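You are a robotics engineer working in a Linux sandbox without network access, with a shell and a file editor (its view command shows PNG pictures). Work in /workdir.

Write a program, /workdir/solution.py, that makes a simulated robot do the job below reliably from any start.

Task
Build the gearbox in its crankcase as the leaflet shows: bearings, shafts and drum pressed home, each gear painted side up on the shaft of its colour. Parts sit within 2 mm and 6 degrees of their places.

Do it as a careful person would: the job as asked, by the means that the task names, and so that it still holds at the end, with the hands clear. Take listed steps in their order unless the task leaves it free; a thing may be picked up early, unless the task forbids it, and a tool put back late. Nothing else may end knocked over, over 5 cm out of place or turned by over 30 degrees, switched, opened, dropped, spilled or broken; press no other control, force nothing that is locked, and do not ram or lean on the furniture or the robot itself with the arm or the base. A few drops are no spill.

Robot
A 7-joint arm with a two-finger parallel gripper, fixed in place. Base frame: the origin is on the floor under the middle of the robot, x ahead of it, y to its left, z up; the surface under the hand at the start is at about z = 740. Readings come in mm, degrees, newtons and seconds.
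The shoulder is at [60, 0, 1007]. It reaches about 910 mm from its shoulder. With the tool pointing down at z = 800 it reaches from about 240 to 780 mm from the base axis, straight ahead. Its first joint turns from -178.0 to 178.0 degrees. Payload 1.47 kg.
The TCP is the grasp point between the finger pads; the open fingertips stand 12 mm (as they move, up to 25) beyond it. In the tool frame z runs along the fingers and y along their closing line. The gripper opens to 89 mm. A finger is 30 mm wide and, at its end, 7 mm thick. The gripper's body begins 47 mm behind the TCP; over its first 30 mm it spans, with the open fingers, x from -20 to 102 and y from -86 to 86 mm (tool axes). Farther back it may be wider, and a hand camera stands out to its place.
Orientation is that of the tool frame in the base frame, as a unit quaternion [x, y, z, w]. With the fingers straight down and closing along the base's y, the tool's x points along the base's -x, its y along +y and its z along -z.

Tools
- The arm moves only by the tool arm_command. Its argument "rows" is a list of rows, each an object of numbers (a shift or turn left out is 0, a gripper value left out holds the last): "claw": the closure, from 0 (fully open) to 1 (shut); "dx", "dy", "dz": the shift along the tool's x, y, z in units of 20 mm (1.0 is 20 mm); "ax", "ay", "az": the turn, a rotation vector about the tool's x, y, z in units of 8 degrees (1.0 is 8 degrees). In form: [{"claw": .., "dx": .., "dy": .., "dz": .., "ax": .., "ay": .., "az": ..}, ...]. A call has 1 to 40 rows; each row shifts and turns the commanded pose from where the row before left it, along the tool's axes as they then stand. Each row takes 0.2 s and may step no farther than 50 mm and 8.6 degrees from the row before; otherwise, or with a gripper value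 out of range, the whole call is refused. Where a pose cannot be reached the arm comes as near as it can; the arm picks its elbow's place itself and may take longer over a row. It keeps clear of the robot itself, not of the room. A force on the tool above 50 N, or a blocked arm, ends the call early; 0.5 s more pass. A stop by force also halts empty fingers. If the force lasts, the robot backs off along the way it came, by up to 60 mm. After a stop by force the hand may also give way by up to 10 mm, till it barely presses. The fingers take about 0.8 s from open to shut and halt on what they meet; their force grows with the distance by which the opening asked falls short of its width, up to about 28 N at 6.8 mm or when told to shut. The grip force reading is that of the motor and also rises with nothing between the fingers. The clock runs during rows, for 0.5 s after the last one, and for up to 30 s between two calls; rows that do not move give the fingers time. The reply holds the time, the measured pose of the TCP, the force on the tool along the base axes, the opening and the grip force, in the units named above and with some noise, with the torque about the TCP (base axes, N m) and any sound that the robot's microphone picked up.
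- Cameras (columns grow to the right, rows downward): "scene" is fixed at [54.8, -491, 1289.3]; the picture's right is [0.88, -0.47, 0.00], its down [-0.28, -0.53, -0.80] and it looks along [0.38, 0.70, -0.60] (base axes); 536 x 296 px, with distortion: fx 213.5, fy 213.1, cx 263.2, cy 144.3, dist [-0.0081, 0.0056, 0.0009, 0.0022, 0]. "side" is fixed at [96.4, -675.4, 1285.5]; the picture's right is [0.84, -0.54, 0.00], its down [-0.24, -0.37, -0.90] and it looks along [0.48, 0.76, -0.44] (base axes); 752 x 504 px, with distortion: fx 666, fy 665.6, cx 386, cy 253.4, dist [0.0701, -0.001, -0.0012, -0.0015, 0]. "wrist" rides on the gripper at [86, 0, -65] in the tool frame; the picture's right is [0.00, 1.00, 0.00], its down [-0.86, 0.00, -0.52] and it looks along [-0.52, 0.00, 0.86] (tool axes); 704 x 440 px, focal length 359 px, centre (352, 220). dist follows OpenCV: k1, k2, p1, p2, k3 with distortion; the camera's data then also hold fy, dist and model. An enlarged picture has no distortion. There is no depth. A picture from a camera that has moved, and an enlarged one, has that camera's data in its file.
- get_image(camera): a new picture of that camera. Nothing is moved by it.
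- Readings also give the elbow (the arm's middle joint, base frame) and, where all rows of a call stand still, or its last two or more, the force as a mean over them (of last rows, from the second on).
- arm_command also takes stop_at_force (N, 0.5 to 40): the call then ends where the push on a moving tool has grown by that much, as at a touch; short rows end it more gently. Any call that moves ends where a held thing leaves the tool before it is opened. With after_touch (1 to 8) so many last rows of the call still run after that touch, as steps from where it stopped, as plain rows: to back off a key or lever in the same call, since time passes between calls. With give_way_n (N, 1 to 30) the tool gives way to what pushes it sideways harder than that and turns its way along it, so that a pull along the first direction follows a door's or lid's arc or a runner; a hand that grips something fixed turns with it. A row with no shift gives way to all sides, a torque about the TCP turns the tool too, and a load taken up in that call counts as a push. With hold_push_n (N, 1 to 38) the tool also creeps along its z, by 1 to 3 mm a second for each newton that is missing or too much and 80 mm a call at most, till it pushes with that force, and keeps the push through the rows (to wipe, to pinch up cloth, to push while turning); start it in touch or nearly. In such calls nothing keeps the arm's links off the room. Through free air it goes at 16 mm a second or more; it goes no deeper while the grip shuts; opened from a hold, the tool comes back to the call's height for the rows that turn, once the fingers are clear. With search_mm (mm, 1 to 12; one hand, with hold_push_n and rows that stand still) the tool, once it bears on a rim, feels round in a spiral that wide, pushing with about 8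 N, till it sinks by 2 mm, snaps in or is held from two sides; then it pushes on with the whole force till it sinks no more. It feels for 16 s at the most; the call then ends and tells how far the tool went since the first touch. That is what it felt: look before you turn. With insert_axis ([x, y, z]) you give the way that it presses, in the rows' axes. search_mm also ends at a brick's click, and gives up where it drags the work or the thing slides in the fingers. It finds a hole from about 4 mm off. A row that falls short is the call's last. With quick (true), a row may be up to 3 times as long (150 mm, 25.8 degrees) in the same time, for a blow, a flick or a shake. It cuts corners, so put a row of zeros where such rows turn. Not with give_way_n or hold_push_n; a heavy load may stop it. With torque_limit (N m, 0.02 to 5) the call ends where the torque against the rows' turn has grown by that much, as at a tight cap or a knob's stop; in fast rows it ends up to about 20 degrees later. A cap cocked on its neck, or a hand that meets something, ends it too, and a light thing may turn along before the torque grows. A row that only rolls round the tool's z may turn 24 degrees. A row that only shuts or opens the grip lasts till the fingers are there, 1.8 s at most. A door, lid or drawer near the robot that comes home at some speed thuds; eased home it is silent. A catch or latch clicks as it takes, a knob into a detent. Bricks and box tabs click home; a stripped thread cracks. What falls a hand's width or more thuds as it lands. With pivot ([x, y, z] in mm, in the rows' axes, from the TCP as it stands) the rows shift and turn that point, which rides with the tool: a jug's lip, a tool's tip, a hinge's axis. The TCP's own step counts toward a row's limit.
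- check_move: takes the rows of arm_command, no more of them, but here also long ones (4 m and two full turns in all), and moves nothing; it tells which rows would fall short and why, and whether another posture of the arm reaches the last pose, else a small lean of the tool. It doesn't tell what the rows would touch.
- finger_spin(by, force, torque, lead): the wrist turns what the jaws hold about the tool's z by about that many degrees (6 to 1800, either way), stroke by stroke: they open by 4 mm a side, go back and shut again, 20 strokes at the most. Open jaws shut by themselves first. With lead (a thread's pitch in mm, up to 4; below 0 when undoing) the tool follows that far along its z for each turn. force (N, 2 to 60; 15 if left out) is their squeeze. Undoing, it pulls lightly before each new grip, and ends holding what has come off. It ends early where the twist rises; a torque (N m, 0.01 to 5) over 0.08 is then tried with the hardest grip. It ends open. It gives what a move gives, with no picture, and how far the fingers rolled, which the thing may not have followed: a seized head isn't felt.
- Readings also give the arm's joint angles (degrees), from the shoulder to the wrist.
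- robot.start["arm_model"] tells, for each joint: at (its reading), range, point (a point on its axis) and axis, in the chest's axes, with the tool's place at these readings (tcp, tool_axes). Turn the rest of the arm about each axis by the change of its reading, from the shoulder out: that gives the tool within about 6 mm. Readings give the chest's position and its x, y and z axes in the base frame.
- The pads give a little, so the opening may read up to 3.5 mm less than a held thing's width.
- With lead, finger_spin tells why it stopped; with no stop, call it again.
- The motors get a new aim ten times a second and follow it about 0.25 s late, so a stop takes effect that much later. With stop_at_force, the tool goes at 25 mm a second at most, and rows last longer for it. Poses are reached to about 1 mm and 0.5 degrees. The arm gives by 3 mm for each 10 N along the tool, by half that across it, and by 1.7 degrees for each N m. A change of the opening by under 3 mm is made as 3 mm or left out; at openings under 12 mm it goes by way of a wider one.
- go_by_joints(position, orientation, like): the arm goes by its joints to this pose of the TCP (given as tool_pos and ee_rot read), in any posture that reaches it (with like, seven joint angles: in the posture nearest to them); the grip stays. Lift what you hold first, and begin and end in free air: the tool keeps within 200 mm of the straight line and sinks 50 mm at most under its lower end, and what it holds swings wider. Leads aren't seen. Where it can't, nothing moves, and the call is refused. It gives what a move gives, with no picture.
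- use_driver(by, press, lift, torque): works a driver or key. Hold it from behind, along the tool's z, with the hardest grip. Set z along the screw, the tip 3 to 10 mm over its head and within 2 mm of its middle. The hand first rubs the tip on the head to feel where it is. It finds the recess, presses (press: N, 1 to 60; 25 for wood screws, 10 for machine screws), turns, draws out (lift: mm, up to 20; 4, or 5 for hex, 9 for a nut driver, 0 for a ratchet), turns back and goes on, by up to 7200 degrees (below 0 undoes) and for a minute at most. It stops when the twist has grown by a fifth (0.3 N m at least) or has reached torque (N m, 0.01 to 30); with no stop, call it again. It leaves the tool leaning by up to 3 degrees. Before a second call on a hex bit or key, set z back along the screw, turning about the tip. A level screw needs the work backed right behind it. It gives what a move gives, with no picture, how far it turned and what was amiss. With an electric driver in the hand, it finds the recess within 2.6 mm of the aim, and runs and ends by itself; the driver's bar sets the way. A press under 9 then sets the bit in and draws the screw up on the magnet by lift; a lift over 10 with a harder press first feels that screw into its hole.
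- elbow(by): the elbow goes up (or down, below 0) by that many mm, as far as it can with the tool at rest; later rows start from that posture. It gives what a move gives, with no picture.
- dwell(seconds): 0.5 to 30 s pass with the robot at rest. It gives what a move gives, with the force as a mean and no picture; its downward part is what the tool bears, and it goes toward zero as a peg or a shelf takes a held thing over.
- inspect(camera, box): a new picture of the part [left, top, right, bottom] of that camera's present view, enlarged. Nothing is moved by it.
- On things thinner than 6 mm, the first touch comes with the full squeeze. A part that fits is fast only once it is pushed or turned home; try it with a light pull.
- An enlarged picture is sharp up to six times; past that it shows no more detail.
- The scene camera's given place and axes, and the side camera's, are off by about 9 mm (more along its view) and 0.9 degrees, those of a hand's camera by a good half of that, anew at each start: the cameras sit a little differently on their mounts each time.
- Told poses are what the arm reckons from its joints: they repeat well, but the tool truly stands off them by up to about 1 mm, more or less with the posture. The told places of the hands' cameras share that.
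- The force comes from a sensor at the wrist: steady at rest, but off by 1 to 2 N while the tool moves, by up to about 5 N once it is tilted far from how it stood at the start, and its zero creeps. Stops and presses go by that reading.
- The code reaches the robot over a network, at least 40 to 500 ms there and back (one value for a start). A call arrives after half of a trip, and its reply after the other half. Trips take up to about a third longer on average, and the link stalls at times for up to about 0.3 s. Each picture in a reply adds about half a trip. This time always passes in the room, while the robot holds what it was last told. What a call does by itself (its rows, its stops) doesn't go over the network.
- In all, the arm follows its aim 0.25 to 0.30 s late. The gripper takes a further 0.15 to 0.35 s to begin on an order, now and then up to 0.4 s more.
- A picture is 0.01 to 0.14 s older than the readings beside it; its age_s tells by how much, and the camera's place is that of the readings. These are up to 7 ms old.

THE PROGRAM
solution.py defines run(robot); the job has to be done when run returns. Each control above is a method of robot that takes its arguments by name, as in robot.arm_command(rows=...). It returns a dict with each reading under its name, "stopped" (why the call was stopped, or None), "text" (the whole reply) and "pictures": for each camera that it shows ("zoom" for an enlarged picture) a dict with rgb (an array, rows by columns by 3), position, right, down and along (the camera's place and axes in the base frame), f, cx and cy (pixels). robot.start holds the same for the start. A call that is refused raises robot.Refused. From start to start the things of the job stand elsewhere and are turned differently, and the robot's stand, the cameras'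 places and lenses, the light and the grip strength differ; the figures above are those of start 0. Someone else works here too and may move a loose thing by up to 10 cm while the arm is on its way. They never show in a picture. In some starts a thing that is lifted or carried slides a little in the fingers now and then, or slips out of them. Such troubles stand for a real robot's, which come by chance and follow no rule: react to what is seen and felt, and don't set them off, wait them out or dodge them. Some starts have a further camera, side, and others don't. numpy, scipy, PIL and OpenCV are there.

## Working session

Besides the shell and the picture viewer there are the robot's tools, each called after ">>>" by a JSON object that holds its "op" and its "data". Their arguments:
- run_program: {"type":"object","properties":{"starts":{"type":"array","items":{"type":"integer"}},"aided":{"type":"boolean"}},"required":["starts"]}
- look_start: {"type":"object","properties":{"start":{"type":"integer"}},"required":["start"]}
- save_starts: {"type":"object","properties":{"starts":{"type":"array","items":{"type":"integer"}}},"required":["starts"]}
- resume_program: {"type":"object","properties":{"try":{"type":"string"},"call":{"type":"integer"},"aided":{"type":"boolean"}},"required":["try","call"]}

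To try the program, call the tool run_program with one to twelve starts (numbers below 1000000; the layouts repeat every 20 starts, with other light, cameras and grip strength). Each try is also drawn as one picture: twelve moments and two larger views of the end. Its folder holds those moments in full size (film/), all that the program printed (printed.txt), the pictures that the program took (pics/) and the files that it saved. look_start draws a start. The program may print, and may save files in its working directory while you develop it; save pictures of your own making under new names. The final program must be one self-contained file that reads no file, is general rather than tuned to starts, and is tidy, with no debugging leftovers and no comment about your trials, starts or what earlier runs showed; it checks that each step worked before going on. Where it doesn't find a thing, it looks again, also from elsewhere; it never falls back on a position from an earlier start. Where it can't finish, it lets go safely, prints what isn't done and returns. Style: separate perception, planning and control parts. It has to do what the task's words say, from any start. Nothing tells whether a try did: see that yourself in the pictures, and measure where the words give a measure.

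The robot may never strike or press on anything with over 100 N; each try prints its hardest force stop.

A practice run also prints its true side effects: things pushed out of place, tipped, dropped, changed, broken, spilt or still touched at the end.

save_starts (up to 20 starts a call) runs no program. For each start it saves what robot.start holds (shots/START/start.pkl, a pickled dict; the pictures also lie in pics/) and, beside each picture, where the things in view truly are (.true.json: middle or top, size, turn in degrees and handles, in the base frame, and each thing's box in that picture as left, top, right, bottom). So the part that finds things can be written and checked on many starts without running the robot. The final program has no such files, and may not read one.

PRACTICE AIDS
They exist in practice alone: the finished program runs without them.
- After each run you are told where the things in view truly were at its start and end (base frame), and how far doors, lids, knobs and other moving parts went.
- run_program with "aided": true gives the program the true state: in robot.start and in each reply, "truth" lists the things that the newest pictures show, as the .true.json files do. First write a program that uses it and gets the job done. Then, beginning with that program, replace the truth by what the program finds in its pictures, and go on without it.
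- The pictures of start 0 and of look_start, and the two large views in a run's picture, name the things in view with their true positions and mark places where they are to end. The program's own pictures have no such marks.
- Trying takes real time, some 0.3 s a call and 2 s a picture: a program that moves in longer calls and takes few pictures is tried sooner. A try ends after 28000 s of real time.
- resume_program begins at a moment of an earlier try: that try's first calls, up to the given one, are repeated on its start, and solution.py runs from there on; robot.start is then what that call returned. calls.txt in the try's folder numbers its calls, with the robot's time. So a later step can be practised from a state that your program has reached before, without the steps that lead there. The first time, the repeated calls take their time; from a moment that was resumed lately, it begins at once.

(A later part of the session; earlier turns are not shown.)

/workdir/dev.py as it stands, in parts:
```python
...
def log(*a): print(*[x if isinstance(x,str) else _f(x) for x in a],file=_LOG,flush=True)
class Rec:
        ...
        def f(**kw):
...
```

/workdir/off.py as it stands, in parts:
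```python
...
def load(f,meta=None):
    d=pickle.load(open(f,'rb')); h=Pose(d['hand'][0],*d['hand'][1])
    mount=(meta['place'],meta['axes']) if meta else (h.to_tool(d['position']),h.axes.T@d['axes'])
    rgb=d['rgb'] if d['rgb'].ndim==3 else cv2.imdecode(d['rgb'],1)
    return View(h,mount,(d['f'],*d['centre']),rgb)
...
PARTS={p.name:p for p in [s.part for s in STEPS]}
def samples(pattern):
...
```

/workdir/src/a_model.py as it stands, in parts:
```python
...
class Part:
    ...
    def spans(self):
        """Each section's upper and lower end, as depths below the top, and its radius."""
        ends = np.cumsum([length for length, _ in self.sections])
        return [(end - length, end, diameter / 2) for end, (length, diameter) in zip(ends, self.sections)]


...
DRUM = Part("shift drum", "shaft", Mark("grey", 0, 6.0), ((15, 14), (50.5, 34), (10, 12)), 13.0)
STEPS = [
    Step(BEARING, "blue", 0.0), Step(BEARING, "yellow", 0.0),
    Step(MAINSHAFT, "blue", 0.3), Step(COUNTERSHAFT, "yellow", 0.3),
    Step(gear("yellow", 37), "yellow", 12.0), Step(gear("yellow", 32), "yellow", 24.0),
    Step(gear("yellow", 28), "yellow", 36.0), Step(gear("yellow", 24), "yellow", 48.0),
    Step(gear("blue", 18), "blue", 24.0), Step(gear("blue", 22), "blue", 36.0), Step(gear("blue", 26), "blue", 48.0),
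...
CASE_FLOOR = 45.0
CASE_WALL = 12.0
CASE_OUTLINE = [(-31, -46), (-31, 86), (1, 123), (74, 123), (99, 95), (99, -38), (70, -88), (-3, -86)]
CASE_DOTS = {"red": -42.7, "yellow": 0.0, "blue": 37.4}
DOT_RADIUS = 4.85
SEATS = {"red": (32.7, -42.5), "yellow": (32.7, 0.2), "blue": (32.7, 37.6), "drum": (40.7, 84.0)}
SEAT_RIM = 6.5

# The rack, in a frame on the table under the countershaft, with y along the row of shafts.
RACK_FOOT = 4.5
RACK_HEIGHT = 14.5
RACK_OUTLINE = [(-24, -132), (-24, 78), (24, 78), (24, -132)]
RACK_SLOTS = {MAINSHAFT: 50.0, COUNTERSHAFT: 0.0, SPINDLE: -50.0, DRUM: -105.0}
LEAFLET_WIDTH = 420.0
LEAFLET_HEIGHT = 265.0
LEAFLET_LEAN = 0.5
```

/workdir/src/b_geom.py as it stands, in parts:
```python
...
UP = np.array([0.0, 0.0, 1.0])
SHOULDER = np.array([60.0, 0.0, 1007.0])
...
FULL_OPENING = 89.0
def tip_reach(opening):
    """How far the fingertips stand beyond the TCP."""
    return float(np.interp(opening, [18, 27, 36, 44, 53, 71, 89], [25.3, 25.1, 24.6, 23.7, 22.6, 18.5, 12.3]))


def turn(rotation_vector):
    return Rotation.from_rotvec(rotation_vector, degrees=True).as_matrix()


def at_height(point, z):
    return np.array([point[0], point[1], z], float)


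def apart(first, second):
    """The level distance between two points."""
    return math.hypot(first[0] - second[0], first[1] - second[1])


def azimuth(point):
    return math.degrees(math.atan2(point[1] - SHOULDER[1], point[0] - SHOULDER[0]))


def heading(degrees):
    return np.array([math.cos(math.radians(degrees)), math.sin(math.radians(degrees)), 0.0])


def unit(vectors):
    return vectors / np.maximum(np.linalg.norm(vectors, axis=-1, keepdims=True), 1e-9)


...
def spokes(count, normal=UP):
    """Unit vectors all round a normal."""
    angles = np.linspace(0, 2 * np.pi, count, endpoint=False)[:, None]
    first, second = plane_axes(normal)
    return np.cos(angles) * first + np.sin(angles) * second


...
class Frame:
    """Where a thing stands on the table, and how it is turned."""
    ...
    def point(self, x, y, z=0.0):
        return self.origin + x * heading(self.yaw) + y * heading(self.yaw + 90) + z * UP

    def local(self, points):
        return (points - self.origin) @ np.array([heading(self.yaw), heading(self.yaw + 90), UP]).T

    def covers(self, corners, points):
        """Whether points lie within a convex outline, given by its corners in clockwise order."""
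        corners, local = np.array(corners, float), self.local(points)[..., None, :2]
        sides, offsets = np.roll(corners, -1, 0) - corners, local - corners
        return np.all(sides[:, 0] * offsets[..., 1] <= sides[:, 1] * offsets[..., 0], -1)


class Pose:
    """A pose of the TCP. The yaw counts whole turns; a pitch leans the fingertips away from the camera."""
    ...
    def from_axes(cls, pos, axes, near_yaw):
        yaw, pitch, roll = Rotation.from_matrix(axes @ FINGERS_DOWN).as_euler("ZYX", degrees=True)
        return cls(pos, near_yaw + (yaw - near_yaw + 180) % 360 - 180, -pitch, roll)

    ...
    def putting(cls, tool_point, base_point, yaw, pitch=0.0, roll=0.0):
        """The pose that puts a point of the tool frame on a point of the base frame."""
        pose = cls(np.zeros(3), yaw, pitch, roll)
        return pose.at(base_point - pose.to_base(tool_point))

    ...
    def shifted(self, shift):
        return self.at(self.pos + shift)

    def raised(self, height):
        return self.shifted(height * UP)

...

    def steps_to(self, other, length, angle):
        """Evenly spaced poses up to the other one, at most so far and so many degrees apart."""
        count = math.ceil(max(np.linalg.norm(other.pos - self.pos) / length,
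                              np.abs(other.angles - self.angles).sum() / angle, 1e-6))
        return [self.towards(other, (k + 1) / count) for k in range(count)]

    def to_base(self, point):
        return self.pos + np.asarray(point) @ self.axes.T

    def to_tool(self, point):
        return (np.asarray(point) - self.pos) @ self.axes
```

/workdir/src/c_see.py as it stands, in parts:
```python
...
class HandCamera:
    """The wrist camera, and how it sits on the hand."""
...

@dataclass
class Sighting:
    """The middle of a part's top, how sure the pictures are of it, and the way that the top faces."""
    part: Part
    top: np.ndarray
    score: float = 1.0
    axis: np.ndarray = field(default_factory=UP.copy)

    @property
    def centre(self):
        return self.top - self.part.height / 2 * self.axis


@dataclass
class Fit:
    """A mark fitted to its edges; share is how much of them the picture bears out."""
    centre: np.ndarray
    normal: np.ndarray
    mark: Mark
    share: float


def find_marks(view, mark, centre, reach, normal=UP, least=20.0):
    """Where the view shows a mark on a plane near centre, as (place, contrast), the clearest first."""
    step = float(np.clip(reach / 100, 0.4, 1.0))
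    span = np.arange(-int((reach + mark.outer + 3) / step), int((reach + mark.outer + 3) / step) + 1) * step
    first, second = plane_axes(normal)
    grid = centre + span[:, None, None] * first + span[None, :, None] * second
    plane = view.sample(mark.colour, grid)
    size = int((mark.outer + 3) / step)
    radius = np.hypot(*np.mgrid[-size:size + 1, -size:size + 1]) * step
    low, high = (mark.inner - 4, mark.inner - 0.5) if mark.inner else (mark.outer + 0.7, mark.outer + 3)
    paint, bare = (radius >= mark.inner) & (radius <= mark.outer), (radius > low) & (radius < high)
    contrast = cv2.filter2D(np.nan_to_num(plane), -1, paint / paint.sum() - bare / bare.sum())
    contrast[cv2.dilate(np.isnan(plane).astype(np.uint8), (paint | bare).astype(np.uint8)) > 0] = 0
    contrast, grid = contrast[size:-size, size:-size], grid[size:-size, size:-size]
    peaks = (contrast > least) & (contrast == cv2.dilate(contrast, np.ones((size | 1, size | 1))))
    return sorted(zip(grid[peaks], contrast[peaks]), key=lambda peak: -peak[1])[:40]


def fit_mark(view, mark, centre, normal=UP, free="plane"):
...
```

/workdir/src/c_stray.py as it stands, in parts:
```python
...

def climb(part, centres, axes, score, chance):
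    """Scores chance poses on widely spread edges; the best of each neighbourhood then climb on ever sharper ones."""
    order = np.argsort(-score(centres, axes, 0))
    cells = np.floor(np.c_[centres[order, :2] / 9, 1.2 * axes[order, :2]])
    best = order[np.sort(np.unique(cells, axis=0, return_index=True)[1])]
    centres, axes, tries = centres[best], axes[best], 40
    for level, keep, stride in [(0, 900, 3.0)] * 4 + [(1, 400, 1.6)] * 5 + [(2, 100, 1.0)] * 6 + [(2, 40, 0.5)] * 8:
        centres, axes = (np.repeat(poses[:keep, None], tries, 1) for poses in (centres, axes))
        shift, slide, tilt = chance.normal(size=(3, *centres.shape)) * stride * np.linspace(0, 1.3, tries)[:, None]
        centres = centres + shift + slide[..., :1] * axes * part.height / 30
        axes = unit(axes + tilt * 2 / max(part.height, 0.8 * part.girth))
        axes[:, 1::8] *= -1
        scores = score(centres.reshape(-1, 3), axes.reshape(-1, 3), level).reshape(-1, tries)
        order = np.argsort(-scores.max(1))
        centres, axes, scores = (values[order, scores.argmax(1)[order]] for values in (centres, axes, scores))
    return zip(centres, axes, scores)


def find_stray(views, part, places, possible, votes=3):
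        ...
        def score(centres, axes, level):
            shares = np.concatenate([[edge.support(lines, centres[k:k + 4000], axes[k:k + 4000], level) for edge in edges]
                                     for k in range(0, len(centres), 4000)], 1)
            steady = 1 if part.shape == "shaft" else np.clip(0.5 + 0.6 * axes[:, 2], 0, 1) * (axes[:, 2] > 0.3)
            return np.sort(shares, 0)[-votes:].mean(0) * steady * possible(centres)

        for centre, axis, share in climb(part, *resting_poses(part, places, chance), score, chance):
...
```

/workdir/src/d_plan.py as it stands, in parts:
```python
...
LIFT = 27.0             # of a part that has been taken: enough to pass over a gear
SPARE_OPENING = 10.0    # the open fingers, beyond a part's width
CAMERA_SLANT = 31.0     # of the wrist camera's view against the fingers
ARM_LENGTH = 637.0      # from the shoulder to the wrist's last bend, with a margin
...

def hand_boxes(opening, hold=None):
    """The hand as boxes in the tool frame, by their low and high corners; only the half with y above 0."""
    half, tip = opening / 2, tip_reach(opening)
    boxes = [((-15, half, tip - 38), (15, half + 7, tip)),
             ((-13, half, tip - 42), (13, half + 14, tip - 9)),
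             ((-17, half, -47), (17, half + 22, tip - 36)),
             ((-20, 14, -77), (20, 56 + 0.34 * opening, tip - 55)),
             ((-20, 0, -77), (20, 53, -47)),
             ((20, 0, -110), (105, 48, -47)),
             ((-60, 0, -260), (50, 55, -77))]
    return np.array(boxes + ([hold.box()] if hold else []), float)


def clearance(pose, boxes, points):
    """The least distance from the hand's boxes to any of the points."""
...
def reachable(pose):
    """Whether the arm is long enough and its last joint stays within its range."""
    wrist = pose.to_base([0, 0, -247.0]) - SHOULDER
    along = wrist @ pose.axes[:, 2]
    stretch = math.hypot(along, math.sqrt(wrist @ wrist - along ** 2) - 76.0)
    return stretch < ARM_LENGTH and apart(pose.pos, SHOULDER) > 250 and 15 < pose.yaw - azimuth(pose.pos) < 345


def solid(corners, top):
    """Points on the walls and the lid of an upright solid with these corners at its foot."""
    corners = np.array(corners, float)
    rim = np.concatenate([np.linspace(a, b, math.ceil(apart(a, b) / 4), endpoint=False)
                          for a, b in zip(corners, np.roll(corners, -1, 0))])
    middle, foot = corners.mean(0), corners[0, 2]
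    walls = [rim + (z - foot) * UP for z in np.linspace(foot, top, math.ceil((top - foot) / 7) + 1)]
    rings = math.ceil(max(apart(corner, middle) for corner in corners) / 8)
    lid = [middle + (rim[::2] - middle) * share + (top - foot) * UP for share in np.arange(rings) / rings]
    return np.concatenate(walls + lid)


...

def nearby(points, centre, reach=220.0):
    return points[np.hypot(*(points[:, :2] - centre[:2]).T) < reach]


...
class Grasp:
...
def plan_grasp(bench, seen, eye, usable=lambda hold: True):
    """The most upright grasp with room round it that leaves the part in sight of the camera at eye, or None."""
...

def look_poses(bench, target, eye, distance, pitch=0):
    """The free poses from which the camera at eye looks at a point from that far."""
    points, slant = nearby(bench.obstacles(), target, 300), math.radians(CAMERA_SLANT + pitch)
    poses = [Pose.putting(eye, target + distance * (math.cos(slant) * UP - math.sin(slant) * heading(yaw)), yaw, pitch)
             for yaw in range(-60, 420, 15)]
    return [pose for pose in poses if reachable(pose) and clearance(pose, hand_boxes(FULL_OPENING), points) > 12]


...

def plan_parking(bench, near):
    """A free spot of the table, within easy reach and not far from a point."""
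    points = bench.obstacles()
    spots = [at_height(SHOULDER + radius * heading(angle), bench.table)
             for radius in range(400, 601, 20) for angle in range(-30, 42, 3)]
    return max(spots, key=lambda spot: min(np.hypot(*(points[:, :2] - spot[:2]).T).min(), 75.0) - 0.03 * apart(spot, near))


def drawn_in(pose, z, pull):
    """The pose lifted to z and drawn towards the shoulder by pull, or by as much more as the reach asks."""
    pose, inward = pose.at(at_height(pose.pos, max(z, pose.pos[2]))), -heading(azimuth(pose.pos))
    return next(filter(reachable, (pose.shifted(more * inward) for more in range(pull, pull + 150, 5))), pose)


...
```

```bash
cd /workdir && python3 - <<'P'
p='src/c_stray.py'; s=open(p).read()
s=s.replace('''            steady = 1 if part.shape == "shaft" else np.clip(0.5 + 0.6 * axes[:, 2], 0, 1) * (axes[:, 2] > 0.3)
            return np.sort(shares, 0)[-votes:].mean(0) * steady * possible(centres)
''','''            return np.sort(shares, 0)[-votes:].mean(0) * steadiness(part, axes[:, 2]) * possible(centres)
''')
s=s.replace('''def climb(''','''def steadiness(part, upright):
    """A weight that favours the attitudes in which a part needs nothing to lean on."""
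    if part.shape == "shaft":
        return np.interp(upright, [-0.9, -0.5, -0.3, 0.3, 0.5, 0.95, 0.99], [0.7, 0.85, 1, 1, 0.85, 0.85, 1])
    return np.interp(upright, [0.25, 0.35, 0.85], [0, 0.7, 1])


def climb(''')
open(p,'w').write(s)

p='src/c_see.py'; s=open(p).read()
s=s.replace('''        return self.top - self.part.height / 2 * self.axis
''','''        return self.top - self.part.height / 2 * self.axis

    @property
    def upright(self):
        return self.axis[2] > 0.999
''')
open(p,'w').write(s)

p='src/a_model.py'; s=open(p).read()
s=s.replace('''CASE_DOTS =''','''CASE_INSIDE = [(-24, -42), (-24, 82), (5, 116), (70, 116), (92, 91), (92, -33), (65, -81), (1, -79)]
CASE_DOTS =''')
s=s.replace('''SEAT_RIM = 6.5
''','''SEAT_RIM = 6.5
BOSSES = {"red": (22, 9.5), "yellow": (37, SEAT_RIM), "blue": (37, SEAT_RIM), "drum": (22, 9.5)}    # diameter, height
''')
open(p,'w').write(s)

p='src/d_plan.py'; s=open(p).read()
a=s.index('@dataclass\nclass Hold'); b=s.index('def hand_boxes')
s=s[:a]+'''@dataclass
class Hold:
    """How a part sits in the fingers: its top in the tool frame, and the hand's pitch at which it is upright."""
    part: Part
    top: np.ndarray
    pitch: float
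    width: float
    mark: Mark

    @classmethod
    def planned(cls, part, pitch):
        """The fingertips' lower corner goes down to the part's neck; a flat part is taken near that corner."""
        aside = 0.0 if part.shape == "shaft" else float(np.clip(0.5 * pitch, -8, 8))
        depth = part.neck - (15 - abs(aside)) * abs(math.sin(math.radians(pitch)))
        top = np.array([aside, 0, tip_reach(part.width)]) + depth * Pose(np.zeros(3), 0, pitch).to_tool(UP)
        return cls(part, top, pitch, part.width, part.mark)

    @classmethod
    def taking(cls, seen, pose, width):
        """The hold that comes of shutting the fingers on a part at that pose."""
        axis = seen.axis @ pose.axes
        pitch = (math.degrees(math.atan2(-axis[0], -axis[2])) - LEAST_PITCH + 180) % 360 + LEAST_PITCH - 180
        return cls(seen.part, pose.to_tool(seen.top) * [1, 0, 1], pitch, width, seen.part.mark)

    @property
    def axis(self):
        return Pose(np.zeros(3), 0, self.pitch).to_tool(UP)

    @property
    def quarters(self):
        """By how many quarter turns from upright the hand has to lay the part on the table."""
        return 0 if LEAST_PITCH <= self.pitch <= MOST_PITCH else math.ceil((LEAST_PITCH - self.pitch) / 90)

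    def pose(self, top, yaw):
        """The hand's pose that stands the part upright with its top there."""
        return Pose.putting(self.top, top, yaw, self.pitch)

    def sighting(self, pose):
        return Sighting(self.part, pose.to_base(self.top), 1.0, pose.axes @ self.axis)

    def box(self):
        ends = np.array([self.top, self.top - self.part.height * self.axis])
        reach = self.part.girth / 2 * np.abs([self.axis[2], 1, self.axis[0]])
        return ends.min(0) - reach, ends.max(0) + reach


'''+s[b:]
s=s.replace("CAMERA_SLANT =","LEAST_PITCH = -63.0     # of the hand, with its fingertips on the table\nMOST_PITCH = 35.0\nCAMERA_SLANT =")
s=s.replace("((-60, 0, -260), (50, 55, -77))]","((-46, 0, -170), (50, 55, -77)),\n             ((-60, 0, -260), (60, 60, -170))]")
a=s.index('def solid('); b=s.index('def nearby')
s=s[:a]+'''def walls(corners, top):
    """Points on the upright walls that stand on an outline."""
    rim = np.concatenate([np.linspace(a, b, math.ceil(apart(a, b) / 4), endpoint=False)
                          for a, b in zip(corners, np.roll(corners, -1, 0))])
    foot = corners[0][2]
    return np.concatenate([rim + (z - foot) * UP for z in np.linspace(foot, top, math.ceil((top - foot) / 7) + 1)])


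def cylinder(top, axis, length, diameter):
    """Points on a cylinder's side and on its ends."""
    def circle(depth, radius):
        return top - depth * axis + radius * spokes(int(1.6 * radius) + 1, axis)

    side = [circle(depth, diameter / 2) for depth in np.linspace(0, length, math.ceil(length / 5) + 1)]
    return np.concatenate(side + [circle(depth, radius) for depth in (0, length) for radius in np.arange(0, diameter / 2 - 3, 6)])


def outline(seen):
    return np.concatenate([cylinder(seen.top - upper * seen.axis, seen.axis, lower - upper, 2 * radius)
                           for upper, lower, radius in seen.part.spans])


class Bench:
    """What stands where."""

    def __init__(self, case):
        self.case, self.rack, self.leaflet = case, None, None
        self.loose, self.fitted, self.last_seen = [], {}, {}

    @property
    def table(self):
        return self.case.origin[2] - CASE_FLOOR

    def ground(self, points):
        """The height of the table, or of the case's floor, under points."""
        return self.table + CASE_FLOOR * self.case.covers(CASE_OUTLINE, points)

    def slot(self, part):
        """Where a shaft's top is while it stands in the rack."""
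        return self.rack.point(0, RACK_SLOTS[part], RACK_FOOT + part.height)

    def home(self, step):
        """Where a part's top is to end; a gear follows its shaft as that was seen to stand."""
        top = self.case.point(*SEATS[step.seat], step.rise + step.part.height)
        return at_height(self.shaft_top(step.seat), top[2]) if step.part.shape == "gear" else top

    def shaft_top(self, seat):
        return next(seen.top for step, seen in self.fitted.items() if step.seat == seat and step.part.shape == "shaft")

    def in_seat(self, step, seen):
        """Whether a part has dropped into its own seat, so that at most a press is wanting."""
        home = self.home(step)
        return seen.upright and apart(seen.top, home) < 2.0 and seen.top[2] < home[2] + (2.0 if step.part.shape == "gear" else 3.5)

    def misses(self, part):
        known = self.loose + list(self.fitted.values())
        return sum(seen.part == part for seen in known) < sum(step.part == part for step in STEPS)

    def on_table(self, seen):
        """Whether a gear or a bearing lies flat on the open table, painted side up."""
        return (seen.part.shape != "shaft" and seen.upright and abs(seen.top[2] - seen.part.height - self.table) < 1.0
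                and not self.case.covers(CASE_OUTLINE, seen.top) and self.before_leaflet(seen.top))

    def before_leaflet(self, points):
        if self.leaflet is None:
            return True
        behind, aside, _ = self.leaflet.local(points).T
        return (behind < 0) | (np.abs(aside) > LEAFLET_WIDTH / 2 + 0.5 * behind)

    def note(self, sightings):
        """Takes in new sightings of flat parts on the table; a gear that is clearly seen elsewhere has been moved."""
        for seen in filter(self.on_table, sightings):
            self.loose = [old for old in self.loose if not (self.on_table(old) and self._outdates(seen, old))]
            if all(apart(old.top, seen.top) > 15 for old in self.loose):
                self.loose.append(seen)

    @staticmethod
    def _outdates(seen, old):
        if apart(seen.top, old.top) <= 15:
            return seen.score > min(old.score, 0.8)
        return seen.part == old.part and seen.part.shape == "gear" and seen.score > 0.8

    def note_stray(self, seen):
        """Takes in a part found anywhere; one that is all but level is taken to be so, and to rest on the ground close by."""
        if abs(seen.axis[2]) > 0.99:
            axis, gap = np.sign(seen.axis[2]) * UP, seen.centre[2] - seen.part.height / 2 - self.ground(seen.centre)
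            seen = replace(seen, top=seen.top - (gap if abs(gap) < 2.5 else 0) * UP, axis=axis)
        self.loose.append(seen)

    def forget(self, seen):
        self.loose = [old for old in self.loose if old is not seen]
        self.last_seen[seen.part] = seen.centre

    def places(self, centre, reach):
        """A fine grid of points on the ground round a centre."""
        span = np.arange(-reach, reach, max(0.55, reach / 380))
        points = centre + np.stack(np.meshgrid(span, span, [0.0]), -1).reshape(-1, 3)
        points[:, 2] = self.ground(points)
        return points

    def has_room(self, part, centres):
        """Whether a stray part can have its centre at these points, with the known things where they are."""
        free = (centres[:, 2] > self.ground(centres) + 2) & self.before_leaflet(centres - 8 * heading(0))
        for seen in self.loose + list(self.fitted.values()):
            if part.shape == "shaft" or seen.part.shape != "shaft":
                gap = seen.part.girth / 2 + (0 if part.shape == "shaft" else 0.3 * part.girth)
                free &= (np.hypot(*(centres - seen.centre)[:, :2].T) > gap) | (centres[:, 2] > seen.top[2] + 1)
        return free

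    def obstacles(self, without=None, case=True):
        """Points on everything but the ground that the hand has to keep off."""
        clouds = [outline(seen) for seen in self.loose + list(self.fitted.values()) if seen is not without]
        if case:
            for corners, foot in ((CASE_OUTLINE, -CASE_FLOOR), (CASE_INSIDE, 0)):
                clouds.append(walls([self.case.point(x, y, foot) for x, y in corners], self.case.origin[2] + CASE_WALL))
            clouds += [cylinder(self.case.point(*SEATS[seat], height), UP, height, width) for seat, (width, height) in BOSSES.items()]
        if self.rack:
            clouds += [walls([self.rack.point(share * x, y) for x, y in RACK_OUTLINE], self.table + RACK_HEIGHT) for share in (1, 0.6, 0.2)]
        if self.leaflet:
            side, up = np.mgrid[-LEAFLET_WIDTH / 2 - 15:LEAFLET_WIDTH / 2 + 16:9, 0:LEAFLET_HEIGHT + 1:9].reshape(2, -1, 1)
            clouds.append(self.leaflet.point(LEAFLET_LEAN * up - 5, side, up))
        return np.concatenate(clouds + [np.zeros((1, 3))])


'''+s[b:]
a=s.index('def look_poses')
s=s[:a]+'''def stations(part):
    """(depth below the top, width) at which the pads get nothing thicker between them; the best balanced first."""
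    if part.shape != "shaft":
        return [(np.mean(part.spans[-1][:2]), part.girth)]
    found = [(depth, 2 * radius) for upper, lower, radius in part.spans for depth in np.arange(upper + 6, lower - 5, 7)
             if not any(other > radius and start - 16 < depth < end + 16 for start, end, other in part.spans)]
    return sorted(found, key=lambda station: abs(station[0] - 0.55 * part.height))


def pinch(bench, seen, station, angles, aside, bite):
    """The hand round a part at a station, with its axis so far from the pads' middle and, as far as the ground
    lets it, so far up from the fingertips. Gives the pose and that bite."""
    depth, width = station
    pose = Pose.putting([aside, 0, tip_reach(width) - bite], seen.top - depth * seen.axis, *angles)
    corners = pose.to_base([(x, y * (width / 2 + 11), tip_reach(width)) for x in (-15, 15) for y in (-1, 1)])
    back = max(np.max(bench.ground(corners) + 1.3 - corners[:, 2]), 0.0) / -pose.axes[2, 2]
    return pose.shifted(-back * pose.axes[:, 2]), bite - back


def plan_rescue(bench, seen, shunned=()):
    """The best grasp of a part that lies anyhow, or None. Grasps like the shunned ones come last."""
    part, points = seen.part, nearby(bench.obstacles(without=seen), seen.centre)
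    best, best_worth = None, -math.inf
    closings = sorted((way for way in spokes(72, seen.axis) if abs(way[2]) < 0.36), key=lambda way: abs(way[2]))
    for lean, closing in itertools.product(sorted(range(-32, 33, 8), key=abs), closings):
        along = turn(lean * closing) @ unit(closing[2] * closing - UP)
        axes = np.stack([np.cross(closing, along), closing, along], 1)
        angles = Pose.from_axes(seen.centre, axes, azimuth(seen.centre) + 180).angles
        for station, aside, bite in itertools.product(stations(part), (0, -9, 9), (9, 5, 2, -1.5)):
            pose, bite = pinch(bench, seen, station, angles, aside, bite)
            hold = Hold.taking(seen, pose, station[1])
            worth = (min(bite, 5) - 0.04 * abs(station[0] - 0.55 * part.height) - 0.06 * abs(lean) - 6 * abs(closing[2])
                     - 0.05 * abs(aside) - abs(hold.quarters) - 6 * any(pose.is_like(other) for other in shunned))
            if bite < (1.0 if part.shape == "shaft" else -2.0) or worth + 7 <= best_worth or hold.box()[0][2] < -42:
                continue
            if not (reachable(pose) and reachable(pose.raised(LIFT))):
                continue
            for spare in (SPARE_OPENING, 5.0):
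                room = clearance(pose, hand_boxes(hold.width + spare), points)
                if room > 0.6 and worth + min(room, 4.0) + 0.3 * spare > best_worth:
                    best, best_worth = Grasp(hold, pose, hold.width + spare, room), worth + min(room, 4.0) + 0.3 * spare
    return best


def plan_setting(bench, hold, spot, yaw):
    """The pose that sets the held part on a spot of the table, as nearly upright as the hand can, and the part there."""
    part, tilt = hold.part, 90.0 * hold.quarters
    if part.shape == "shaft" and part is not DRUM:
        tilt += hold.quarters * math.degrees((part.girth - part.width) / 2 / (part.height - 13))
    pose = Pose.putting(hold.top - part.height / 2 * hold.axis, spot, yaw, hold.pitch + tilt)
    pose = pose.raised(bench.table - outline(hold.sighting(pose))[:, 2].min())
    tips = pose.to_base([(x, 0, tip_reach(hold.width)) for x in (-15, 15)])
    return pose.raised(max(bench.table - tips[:, 2].min(), 0.0)), hold.sighting(pose)


def plan_regrasp(bench, seen, hold, start):
    """Poses that swing the open fingers round a part on the table, to a grasp that stands it up by a quarter turn."""
    pitch = MOST_PITCH - 2 if hold.quarters > 0 else LEAST_PITCH + 4
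    aside = math.copysign(9, pitch) if seen.part.shape == "shaft" else {2: 4, 1: -4, -1: -4}[hold.quarters]
    station = stations(seen.part)[0]
    poses = [pinch(bench, seen, station, (start.yaw, lean, 0), aside, 7)[0] for lean in np.linspace(start.pitch, pitch, 6)]
    return [pose.raised(4) for pose in poses], Grasp(Hold.taking(seen, poses[-1], station[1]), poses[-1], station[1] + 6, 0.0)


'''+s[a:]
a=s.index('def plan_parking'); b=s.index('def drawn_in')
s=s[:a]+'''def plan_parking(bench, hold, near):
    """A free spot of the table, not far from a pose, and a yaw at which the hand has room to turn the held part there."""
    points = bench.obstacles()
    pitches = (LEAST_PITCH, -30, 0, MOST_PITCH) if hold.quarters else (hold.pitch,)

    def worth(option):
        spot, yaw = option
        poses = [Pose.putting([0, 0, tip_reach(0) + 5], spot, yaw, pitch) for pitch in pitches]
        room = min(clearance(pose, hand_boxes(FULL_OPENING), points) * reachable(pose) for pose in poses)
        space = np.hypot(*(points - spot)[:, :2].T).min()
        return 3 * min(room, 20) + min(space, 80) - 0.06 * apart(spot, near.pos) - 0.04 * abs(yaw - near.yaw)

    return max(((at_height(SHOULDER + radius * heading(angle), bench.table), angle + turned) for radius in range(380, 621, 30)
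                for angle in range(-36, 45, 4) for turned in (90, 270)), key=worth)


'''+s[b:]
open(p,'w').write(s)
p='src/b_geom.py'; s=open(p).read()
s=s.replace('''    def steps_to(''','''    def is_like(self, other):
        """Whether the fingers stand much as they do in the other pose, either way round."""
        return np.linalg.norm(self.pos - other.pos) < 10 and abs(self.axes[:, 1] @ other.axes[:, 1]) > 0.95

    def steps_to(''')
open(p,'w').write(s)
P
cat > t4.py <<'P'
exec(open('off.py').read())
R=pickle.load(open('tmp/strays.pkl','rb'))
for m in samples('runs/01[34]_*'):
    k=m['id'][4:]
    if k not in R or k in('24_5','25_3'): continue
    b=Bench(Frame(*m['case'])); b.rack=Frame(*m['rack']); b.loose=[Sighting(PARTS[n],t) for n,t in m['loose']]; b.fitted={STEPS[k]:Sighting(STEPS[k].part,t) for k,t in m['fitted']}
    d=os.path.dirname(m['files'][0]); l=[x for x in open(d+'/log.txt') if x.startswith('< take_stock')][0]
    import re; f=re.findall(r'F\(\[(.*?)\] (\S+?)\)',l)[1]; b.leaflet=Frame(np.array(eval(f[0])),float(f[1]))
    b.note_stray(Sighting(m['part'],R[k][0],1.0,R[k][1])); seen=b.loose[-1]
    if b.on_table(seen): continue
    t0=time.time(); eye=HandCamera.NOMINAL[0]
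    g=seen.upright and plan_grasp(b,seen,eye); how='up'
    if not g: g=plan_rescue(b,seen); how='res'
    if g is None: print(k,m['part'].name[:8],seen.centre.round(),'NONE',seen.axis.round(2),'%.0fs'%(time.time()-t0)); continue
    print(k,m['part'].name[:8],how,g.pose.angles.round().astype(int),'h%.0f q%d w%d o%d c%.1f'%(g.hold.pitch,g.hold.quarters,g.hold.width,g.opening,g.room),'%.0fs'%(time.time()-t0))
t0=time.time(); print(plan_parking(b,g.hold,g.pose),time.time()-t0,len(b.obstacles()))
P
OMP_NUM_THREADS=1 timeout 575 python3 t4.py
```

```text
42_5 kick-sta res [178 -16   0] h-111 q1 w12 o22 c1.2 2s
42_6 shift dr res [153   0   0] h90 q-1 w34 o44 c9.1 1s
43_4 counters up [90  0  0] h0 q0 w13 o23 c25.0 0s
45_8 kick-sta up [90  0  0] h0 q0 w12 o22 c25.0 0s
46_4 yellow g res [330   0   0] h-180 q2 w36 o46 c4.2 1s
47_8 kick-sta res [136   0   1] h94 q-1 w12 o22 c15.4 1s
21_1 bearing up [24  2  0] h2 q0 w32 o42 c1.5 1s
21_3 mainshaf res [84  0  5] h93 q-1 w14 o24 c4.7 1s
21_4 counters res [65  8  4] h100 q-1 w17 o27 c2.6 3s
21_5 kick-sta res [172 -15  21] h-125 q1 w12 o22 c2.6 2s
21_6 shift dr res [2 0 0] h-89 q1 w34 o44 c4.5 1s
22_3 mainshaf res [348   0   0] h-92 q1 w14 o24 c2.1 2s
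22_4 counters up [90  0  0] h0 q0 w13 o23 c25.0 0s
22_5 kick-sta res [206   0   2] h95 q-1 w12 o22 c4.8 1s
22_6 shift dr res [180 -24   0] h-133 q1 w34 o44 c4.7 1s
23_3 yellow g res [194   0 -10] h-189 q2 w42 o52 c3.1 3s
23_5 blue gea res [330   0   0] h-180 q2 w27 o37 c0.9 4s
23_6 blue gea res [320   0   0] h-180 q2 w33 o43 c5.8 1s
23_8 kick-sta up [90  0  0] h0 q0 w12 o22 c25.0 0s
23_9 shift dr res [178   0   0] h-91 q1 w34 o44 c5.6 1s
24_3 mainshaf [ 781. -113.  748.] NONE [ 0.4  -0.91 -0.07] 2s
24_4 counters up [90  0  0] h0 q0 w13 o23 c25.0 0s
24_6 shift dr up [90  0  0] h0 q0 w14 o24 c25.0 0s
25_1 bearing res [188   0  -7] h-26 q0 w32 o42 c3.4 1s
25_4 counters res [224   0  -4] h91 q-1 w17 o27 c5.0 1s
25_5 kick-sta [ 734. -101.  751.] NONE [0.99 0.13 0.04] 4s
25_6 shift dr res [47  8 16] h99 q-1 w34 o39 c1.1 2s
26_1 bearing up [180 -16   0] h-16 q0 w32 o42 c2.1 2s
26_3 mainshaf [799. -54. 749.] NONE [ 0.79 -0.6  -0.09] 2s
26_4 counters res [86 24  0] h116 q-1 w17 o27 c2.8 3s
26_5 kick-sta res [226   0  -1] h94 q-1 w12 o22 c8.8 1s
26_6 shift dr res [74  8  0] h99 q-1 w34 o44 c4.7 1s
28_1 bearing res [246   0   1] h-20 q0 w32 o42 c2.4 1s
28_3 mainshaf res [181   0   0] h-93 q1 w14 o24 c19.0 1s
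28_4 counters res [333   8  -1] h99 q-1 w17 o27 c3.8 1s
28_5 kick-sta res [128   0   4] h95 q-1 w12 o22 c4.8 1s
28_6 shift dr res [72  0  0] h-89 q1 w34 o44 c16.0 1s
(array([436.30186612, -52.88577836, 740.50063443]), 82) 0.6767880916595459 7755
```

```bash
cd /workdir && ls && wc -l src/*.py && cat build.sh dev.py sum.sh
```

```text
__pycache__
base.py
build.sh
cal1.py
dev.py
drop.py
e1.py
e2.py
e3.py
e4.py
e5.py
e6.py
e7.py
geo.py
off.py
old
pics
runs
short.sh
shots
solution.py
src
start0
sum.sh
t1.py
t2.py
t3.py
t4.py
tmp
  119 src/a_model.py
  120 src/b_geom.py
  304 src/c_see.py
  129 src/c_stray.py
  415 src/d_plan.py
  441 src/e_control.py
 1528 total
#!/bin/bash
cd /workdir; cat src/*.py "$@" > solution.py; python3 -m py_compile solution.py


# ---- dev harness
import pickle as _pk, functools as _ft, traceback as _tb
_LOG=open('log.txt','w'); _VIEWS=[]; _CTX=['']
def _f(x):
    if isinstance(x,np.ndarray): return str(np.round(x,2).tolist()).replace(' ','')
    if isinstance(x,(float,np.floating)): return '%.2f'%x
    if isinstance(x,Pose): return 'P%s%s'%(_f(x.pos.round(1)),_f(x.angles.round(1)))
    if isinstance(x,Part): return x.name.replace(' gear with ','').replace(' teeth','')
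    if isinstance(x,Step): return _f(x.part)+'>'+x.seat
    if isinstance(x,Sighting): return 'S(%s %s %.2f)'%(_f(x.part),_f(x.top.round(1)),x.score)
    if isinstance(x,Mark): return 'M%.2f/%.2f'%(x.inner,x.outer)
    if isinstance(x,Fit): return 'Fit(%s %s %.2f)'%(_f(x.centre),_f(x.mark),x.share)
    if isinstance(x,Hold): return 'H(%s p%.1f r%.1f)'%(_f(x.top),x.pitch,x.roll)
    if isinstance(x,Grasp): return 'G(%s o%.0f c%.1f)'%(_f(x.pose),x.opening,x.room)
    if isinstance(x,Frame): return 'F(%s %.2f)'%(_f(x.origin),x.yaw)
    if isinstance(x,(list,tuple)): return '['+' '.join(map(_f,x))+']'
    if isinstance(x,(View,Builder,Bench)): return ''
    return str(x)[:80]
def log(*a): print(*[x if isinstance(x,str) else _f(x) for x in a],file=_LOG,flush=True)
class Rec:
    def __init__(s,r): s._r=r; s.start=r.start; s.Refused=r.Refused; s.n=0; s.T={}
    def __getattr__(s,k):
        def f(**kw):
            s.n+=1; r=getattr(s._r,k)(**kw); s.last=r
            o=' '.join('%s=%s'%(a[:6],_f(b)) for a,b in kw.items() if a not in('rows','camera','box','position','orientation','like','insert_axis'))
            if 'rows' in kw: o+=' n%d'%len(kw['rows'])
            if 'tool_pos' in r and k not in('inspect','get_image'):
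                p=Pose.from_axes(r['tool_pos'],Rotation.from_quat(r['ee_rot']).as_matrix(),180)
                extra=[l for l in r['text'].split('\n') if not l.startswith(('time_s','tool_pos','ee_rot','ft_force','moment','grip_w','grasp_f','joint','elbow','chest','stopped in row'))]
                log('  #%d'%s.n,'%.0f'%r['time_s'],k[:3],o,p,'F',np.array(r['ft_force']),'w',r['grip_width'],(r['stopped'] or '')[:90],*extra)
            else: log('  #%d'%s.n,k[:3])
            for t in r.get('truth',[]):
                st=(tuple(t['centre']),t['tilt'])
                if t['name']!='gearbox bearing' and s.T.get(t['name'],st)!=st: log('     truth',t['name'],str(t['centre']),'tilt',str(t['tilt']))
                s.T[t['name']]=st
            return r
        return f
def keep(tag,v):
    _VIEWS.append(tag); _pk.dump(dict(tag=tag,position=v.position,axes=v.axes,f=v.f,centre=v.centre,rgb=cv2.imencode('.png',v.rgb)[1].ravel(),hand=(v.hand.pos,v.hand.angles),hold=_B and _B[0].hold and (_B[0].hold.top,_B[0].hold.pitch)),open('v%03d_%s.pkl'%(len(_VIEWS),tag),'wb')); log('    view',str(len(_VIEWS)),tag); return v
_B=[]
def _trace(owner,name,show=True):
    g=owner[name] if isinstance(owner,dict) else getattr(owner,name)
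    def w(*a,**k):
        if show and not isinstance(owner,dict): log('>',name,*a)
        _CTX.append(name)
        try: r=g(*a,**k)
        except Exception as e: log('<',name,'RAISED',repr(e)); raise
        finally: _CTX.pop()
        if name in('check_hold','take'): log('<',name,r,a[0].hold)
        elif name in('measure_case',): log('<',name,a[0].bench.case,a[0].camera.mount[0])
        elif name in('take_stock',): log('<',name,a[0].bench.rack,a[0].bench.leaflet,a[0].bench.loose)
        elif r is not None or not show: log('<',name,r)
        return r
    if isinstance(owner,dict): owner[name]=w
    else: setattr(owner,name,w)
for _n in [n for n,v in vars(Builder).items() if callable(v) and not isinstance(v,staticmethod) and n[0]!='_' and n not in('go','build','check_grip','see_dots','place_case','short_of_home','look_round','let_go')]: _trace(Builder,_n,_n not in('look_closely','see_home','locate'))
_trace(globals(),'measure_mark',False); _trace(globals(),'sight_drum',False)
_v=HandCamera._view
HandCamera._view=lambda s,p: keep(_CTX[-1],_v(s,p))
def run(robot):
    b=Builder(Rec(robot)); _B.append(b)
    try: b.build()
    except Exception: log(_tb.format_exc()); print(_tb.format_exc()[-600:])
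#!/bin/bash
# one line a step: holds, stops, searches, snaps
for d in "$@"; do echo "== $d"; python3 - $d <<'P'
import re,sys
L=open(sys.argv[1]+'/log.txt').read().split('\n'); cur=None; out=[]; h0=None; fmax=0
import os
V=os.environ.get('V')
for l in L:
    if l.startswith('> carry_out'): cur=[l.split(None,2)[2],False]; out.append(cur); continue
    if cur is None:
        if 'RAISED' in l or 'Error' in l: print(l)
        continue
    m=re.match(r'< take True H\(\[(.*?)\] p(\S+)',l)
    if m: h0=[float(x) for x in m[1].split(',')]+[float(m[2])]; cur.append('p%s'%m[2])
    m=re.match(r'< check_hold \S+ H\(\[(.*?)\] p(\S+)',l)
    if m and h0:
        h=[float(x) for x in m[1].split(',')]+[float(m[2])]; d=[a-b for a,b in zip(h,h0)]
        cur.append('d(%.1f %.1f %.1f %.0f)'%tuple(d))
        if max(map(abs,d[:3]))>1 or abs(d[3])>1.5: cur[1]=True
    if l.startswith('< take False'): cur.append('MISS'); cur[1]=True
    if 'RAISED' in l and ('!'+l[l.index('RAISED')+7:][:110]) not in cur: cur.append('!'+l[l.index('RAISED')+7:][:110]); cur[1]=True
    if 'search=' in l: cur.append('search'+(re.search(r'touch: (.*)',l) or [0,''])[1][:24].replace(' ','')); cur[1]|=bool(V)
    m=re.search(r'F \[\S+,\S+,(\S+?)\].*heard: (.*)',l)
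    if m: cur.append('%s@%s'%(m[2][:30],m[1])); cur[1]|=not m[2].startswith('snap')
    if l.startswith('< press False'): cur.append('NOSNAP'); cur[1]=True
    if l.startswith(('> take_stock','> park','> rescue','> turn_over','> stand_up')): cur.append(l.split()[1].upper()); cur[1]=True
    if l.startswith('< see_home None'): cur.append('NOTHOME'); cur[1]=True
    if 'Error' in l: cur.append(l); cur[1]=True
for c in out:
    if c[1] or V: print('  ',c[0],' '.join(c[2:]))
print('   steps',len(out),'searches',sum('search=' in l for l in L))
P
done
```

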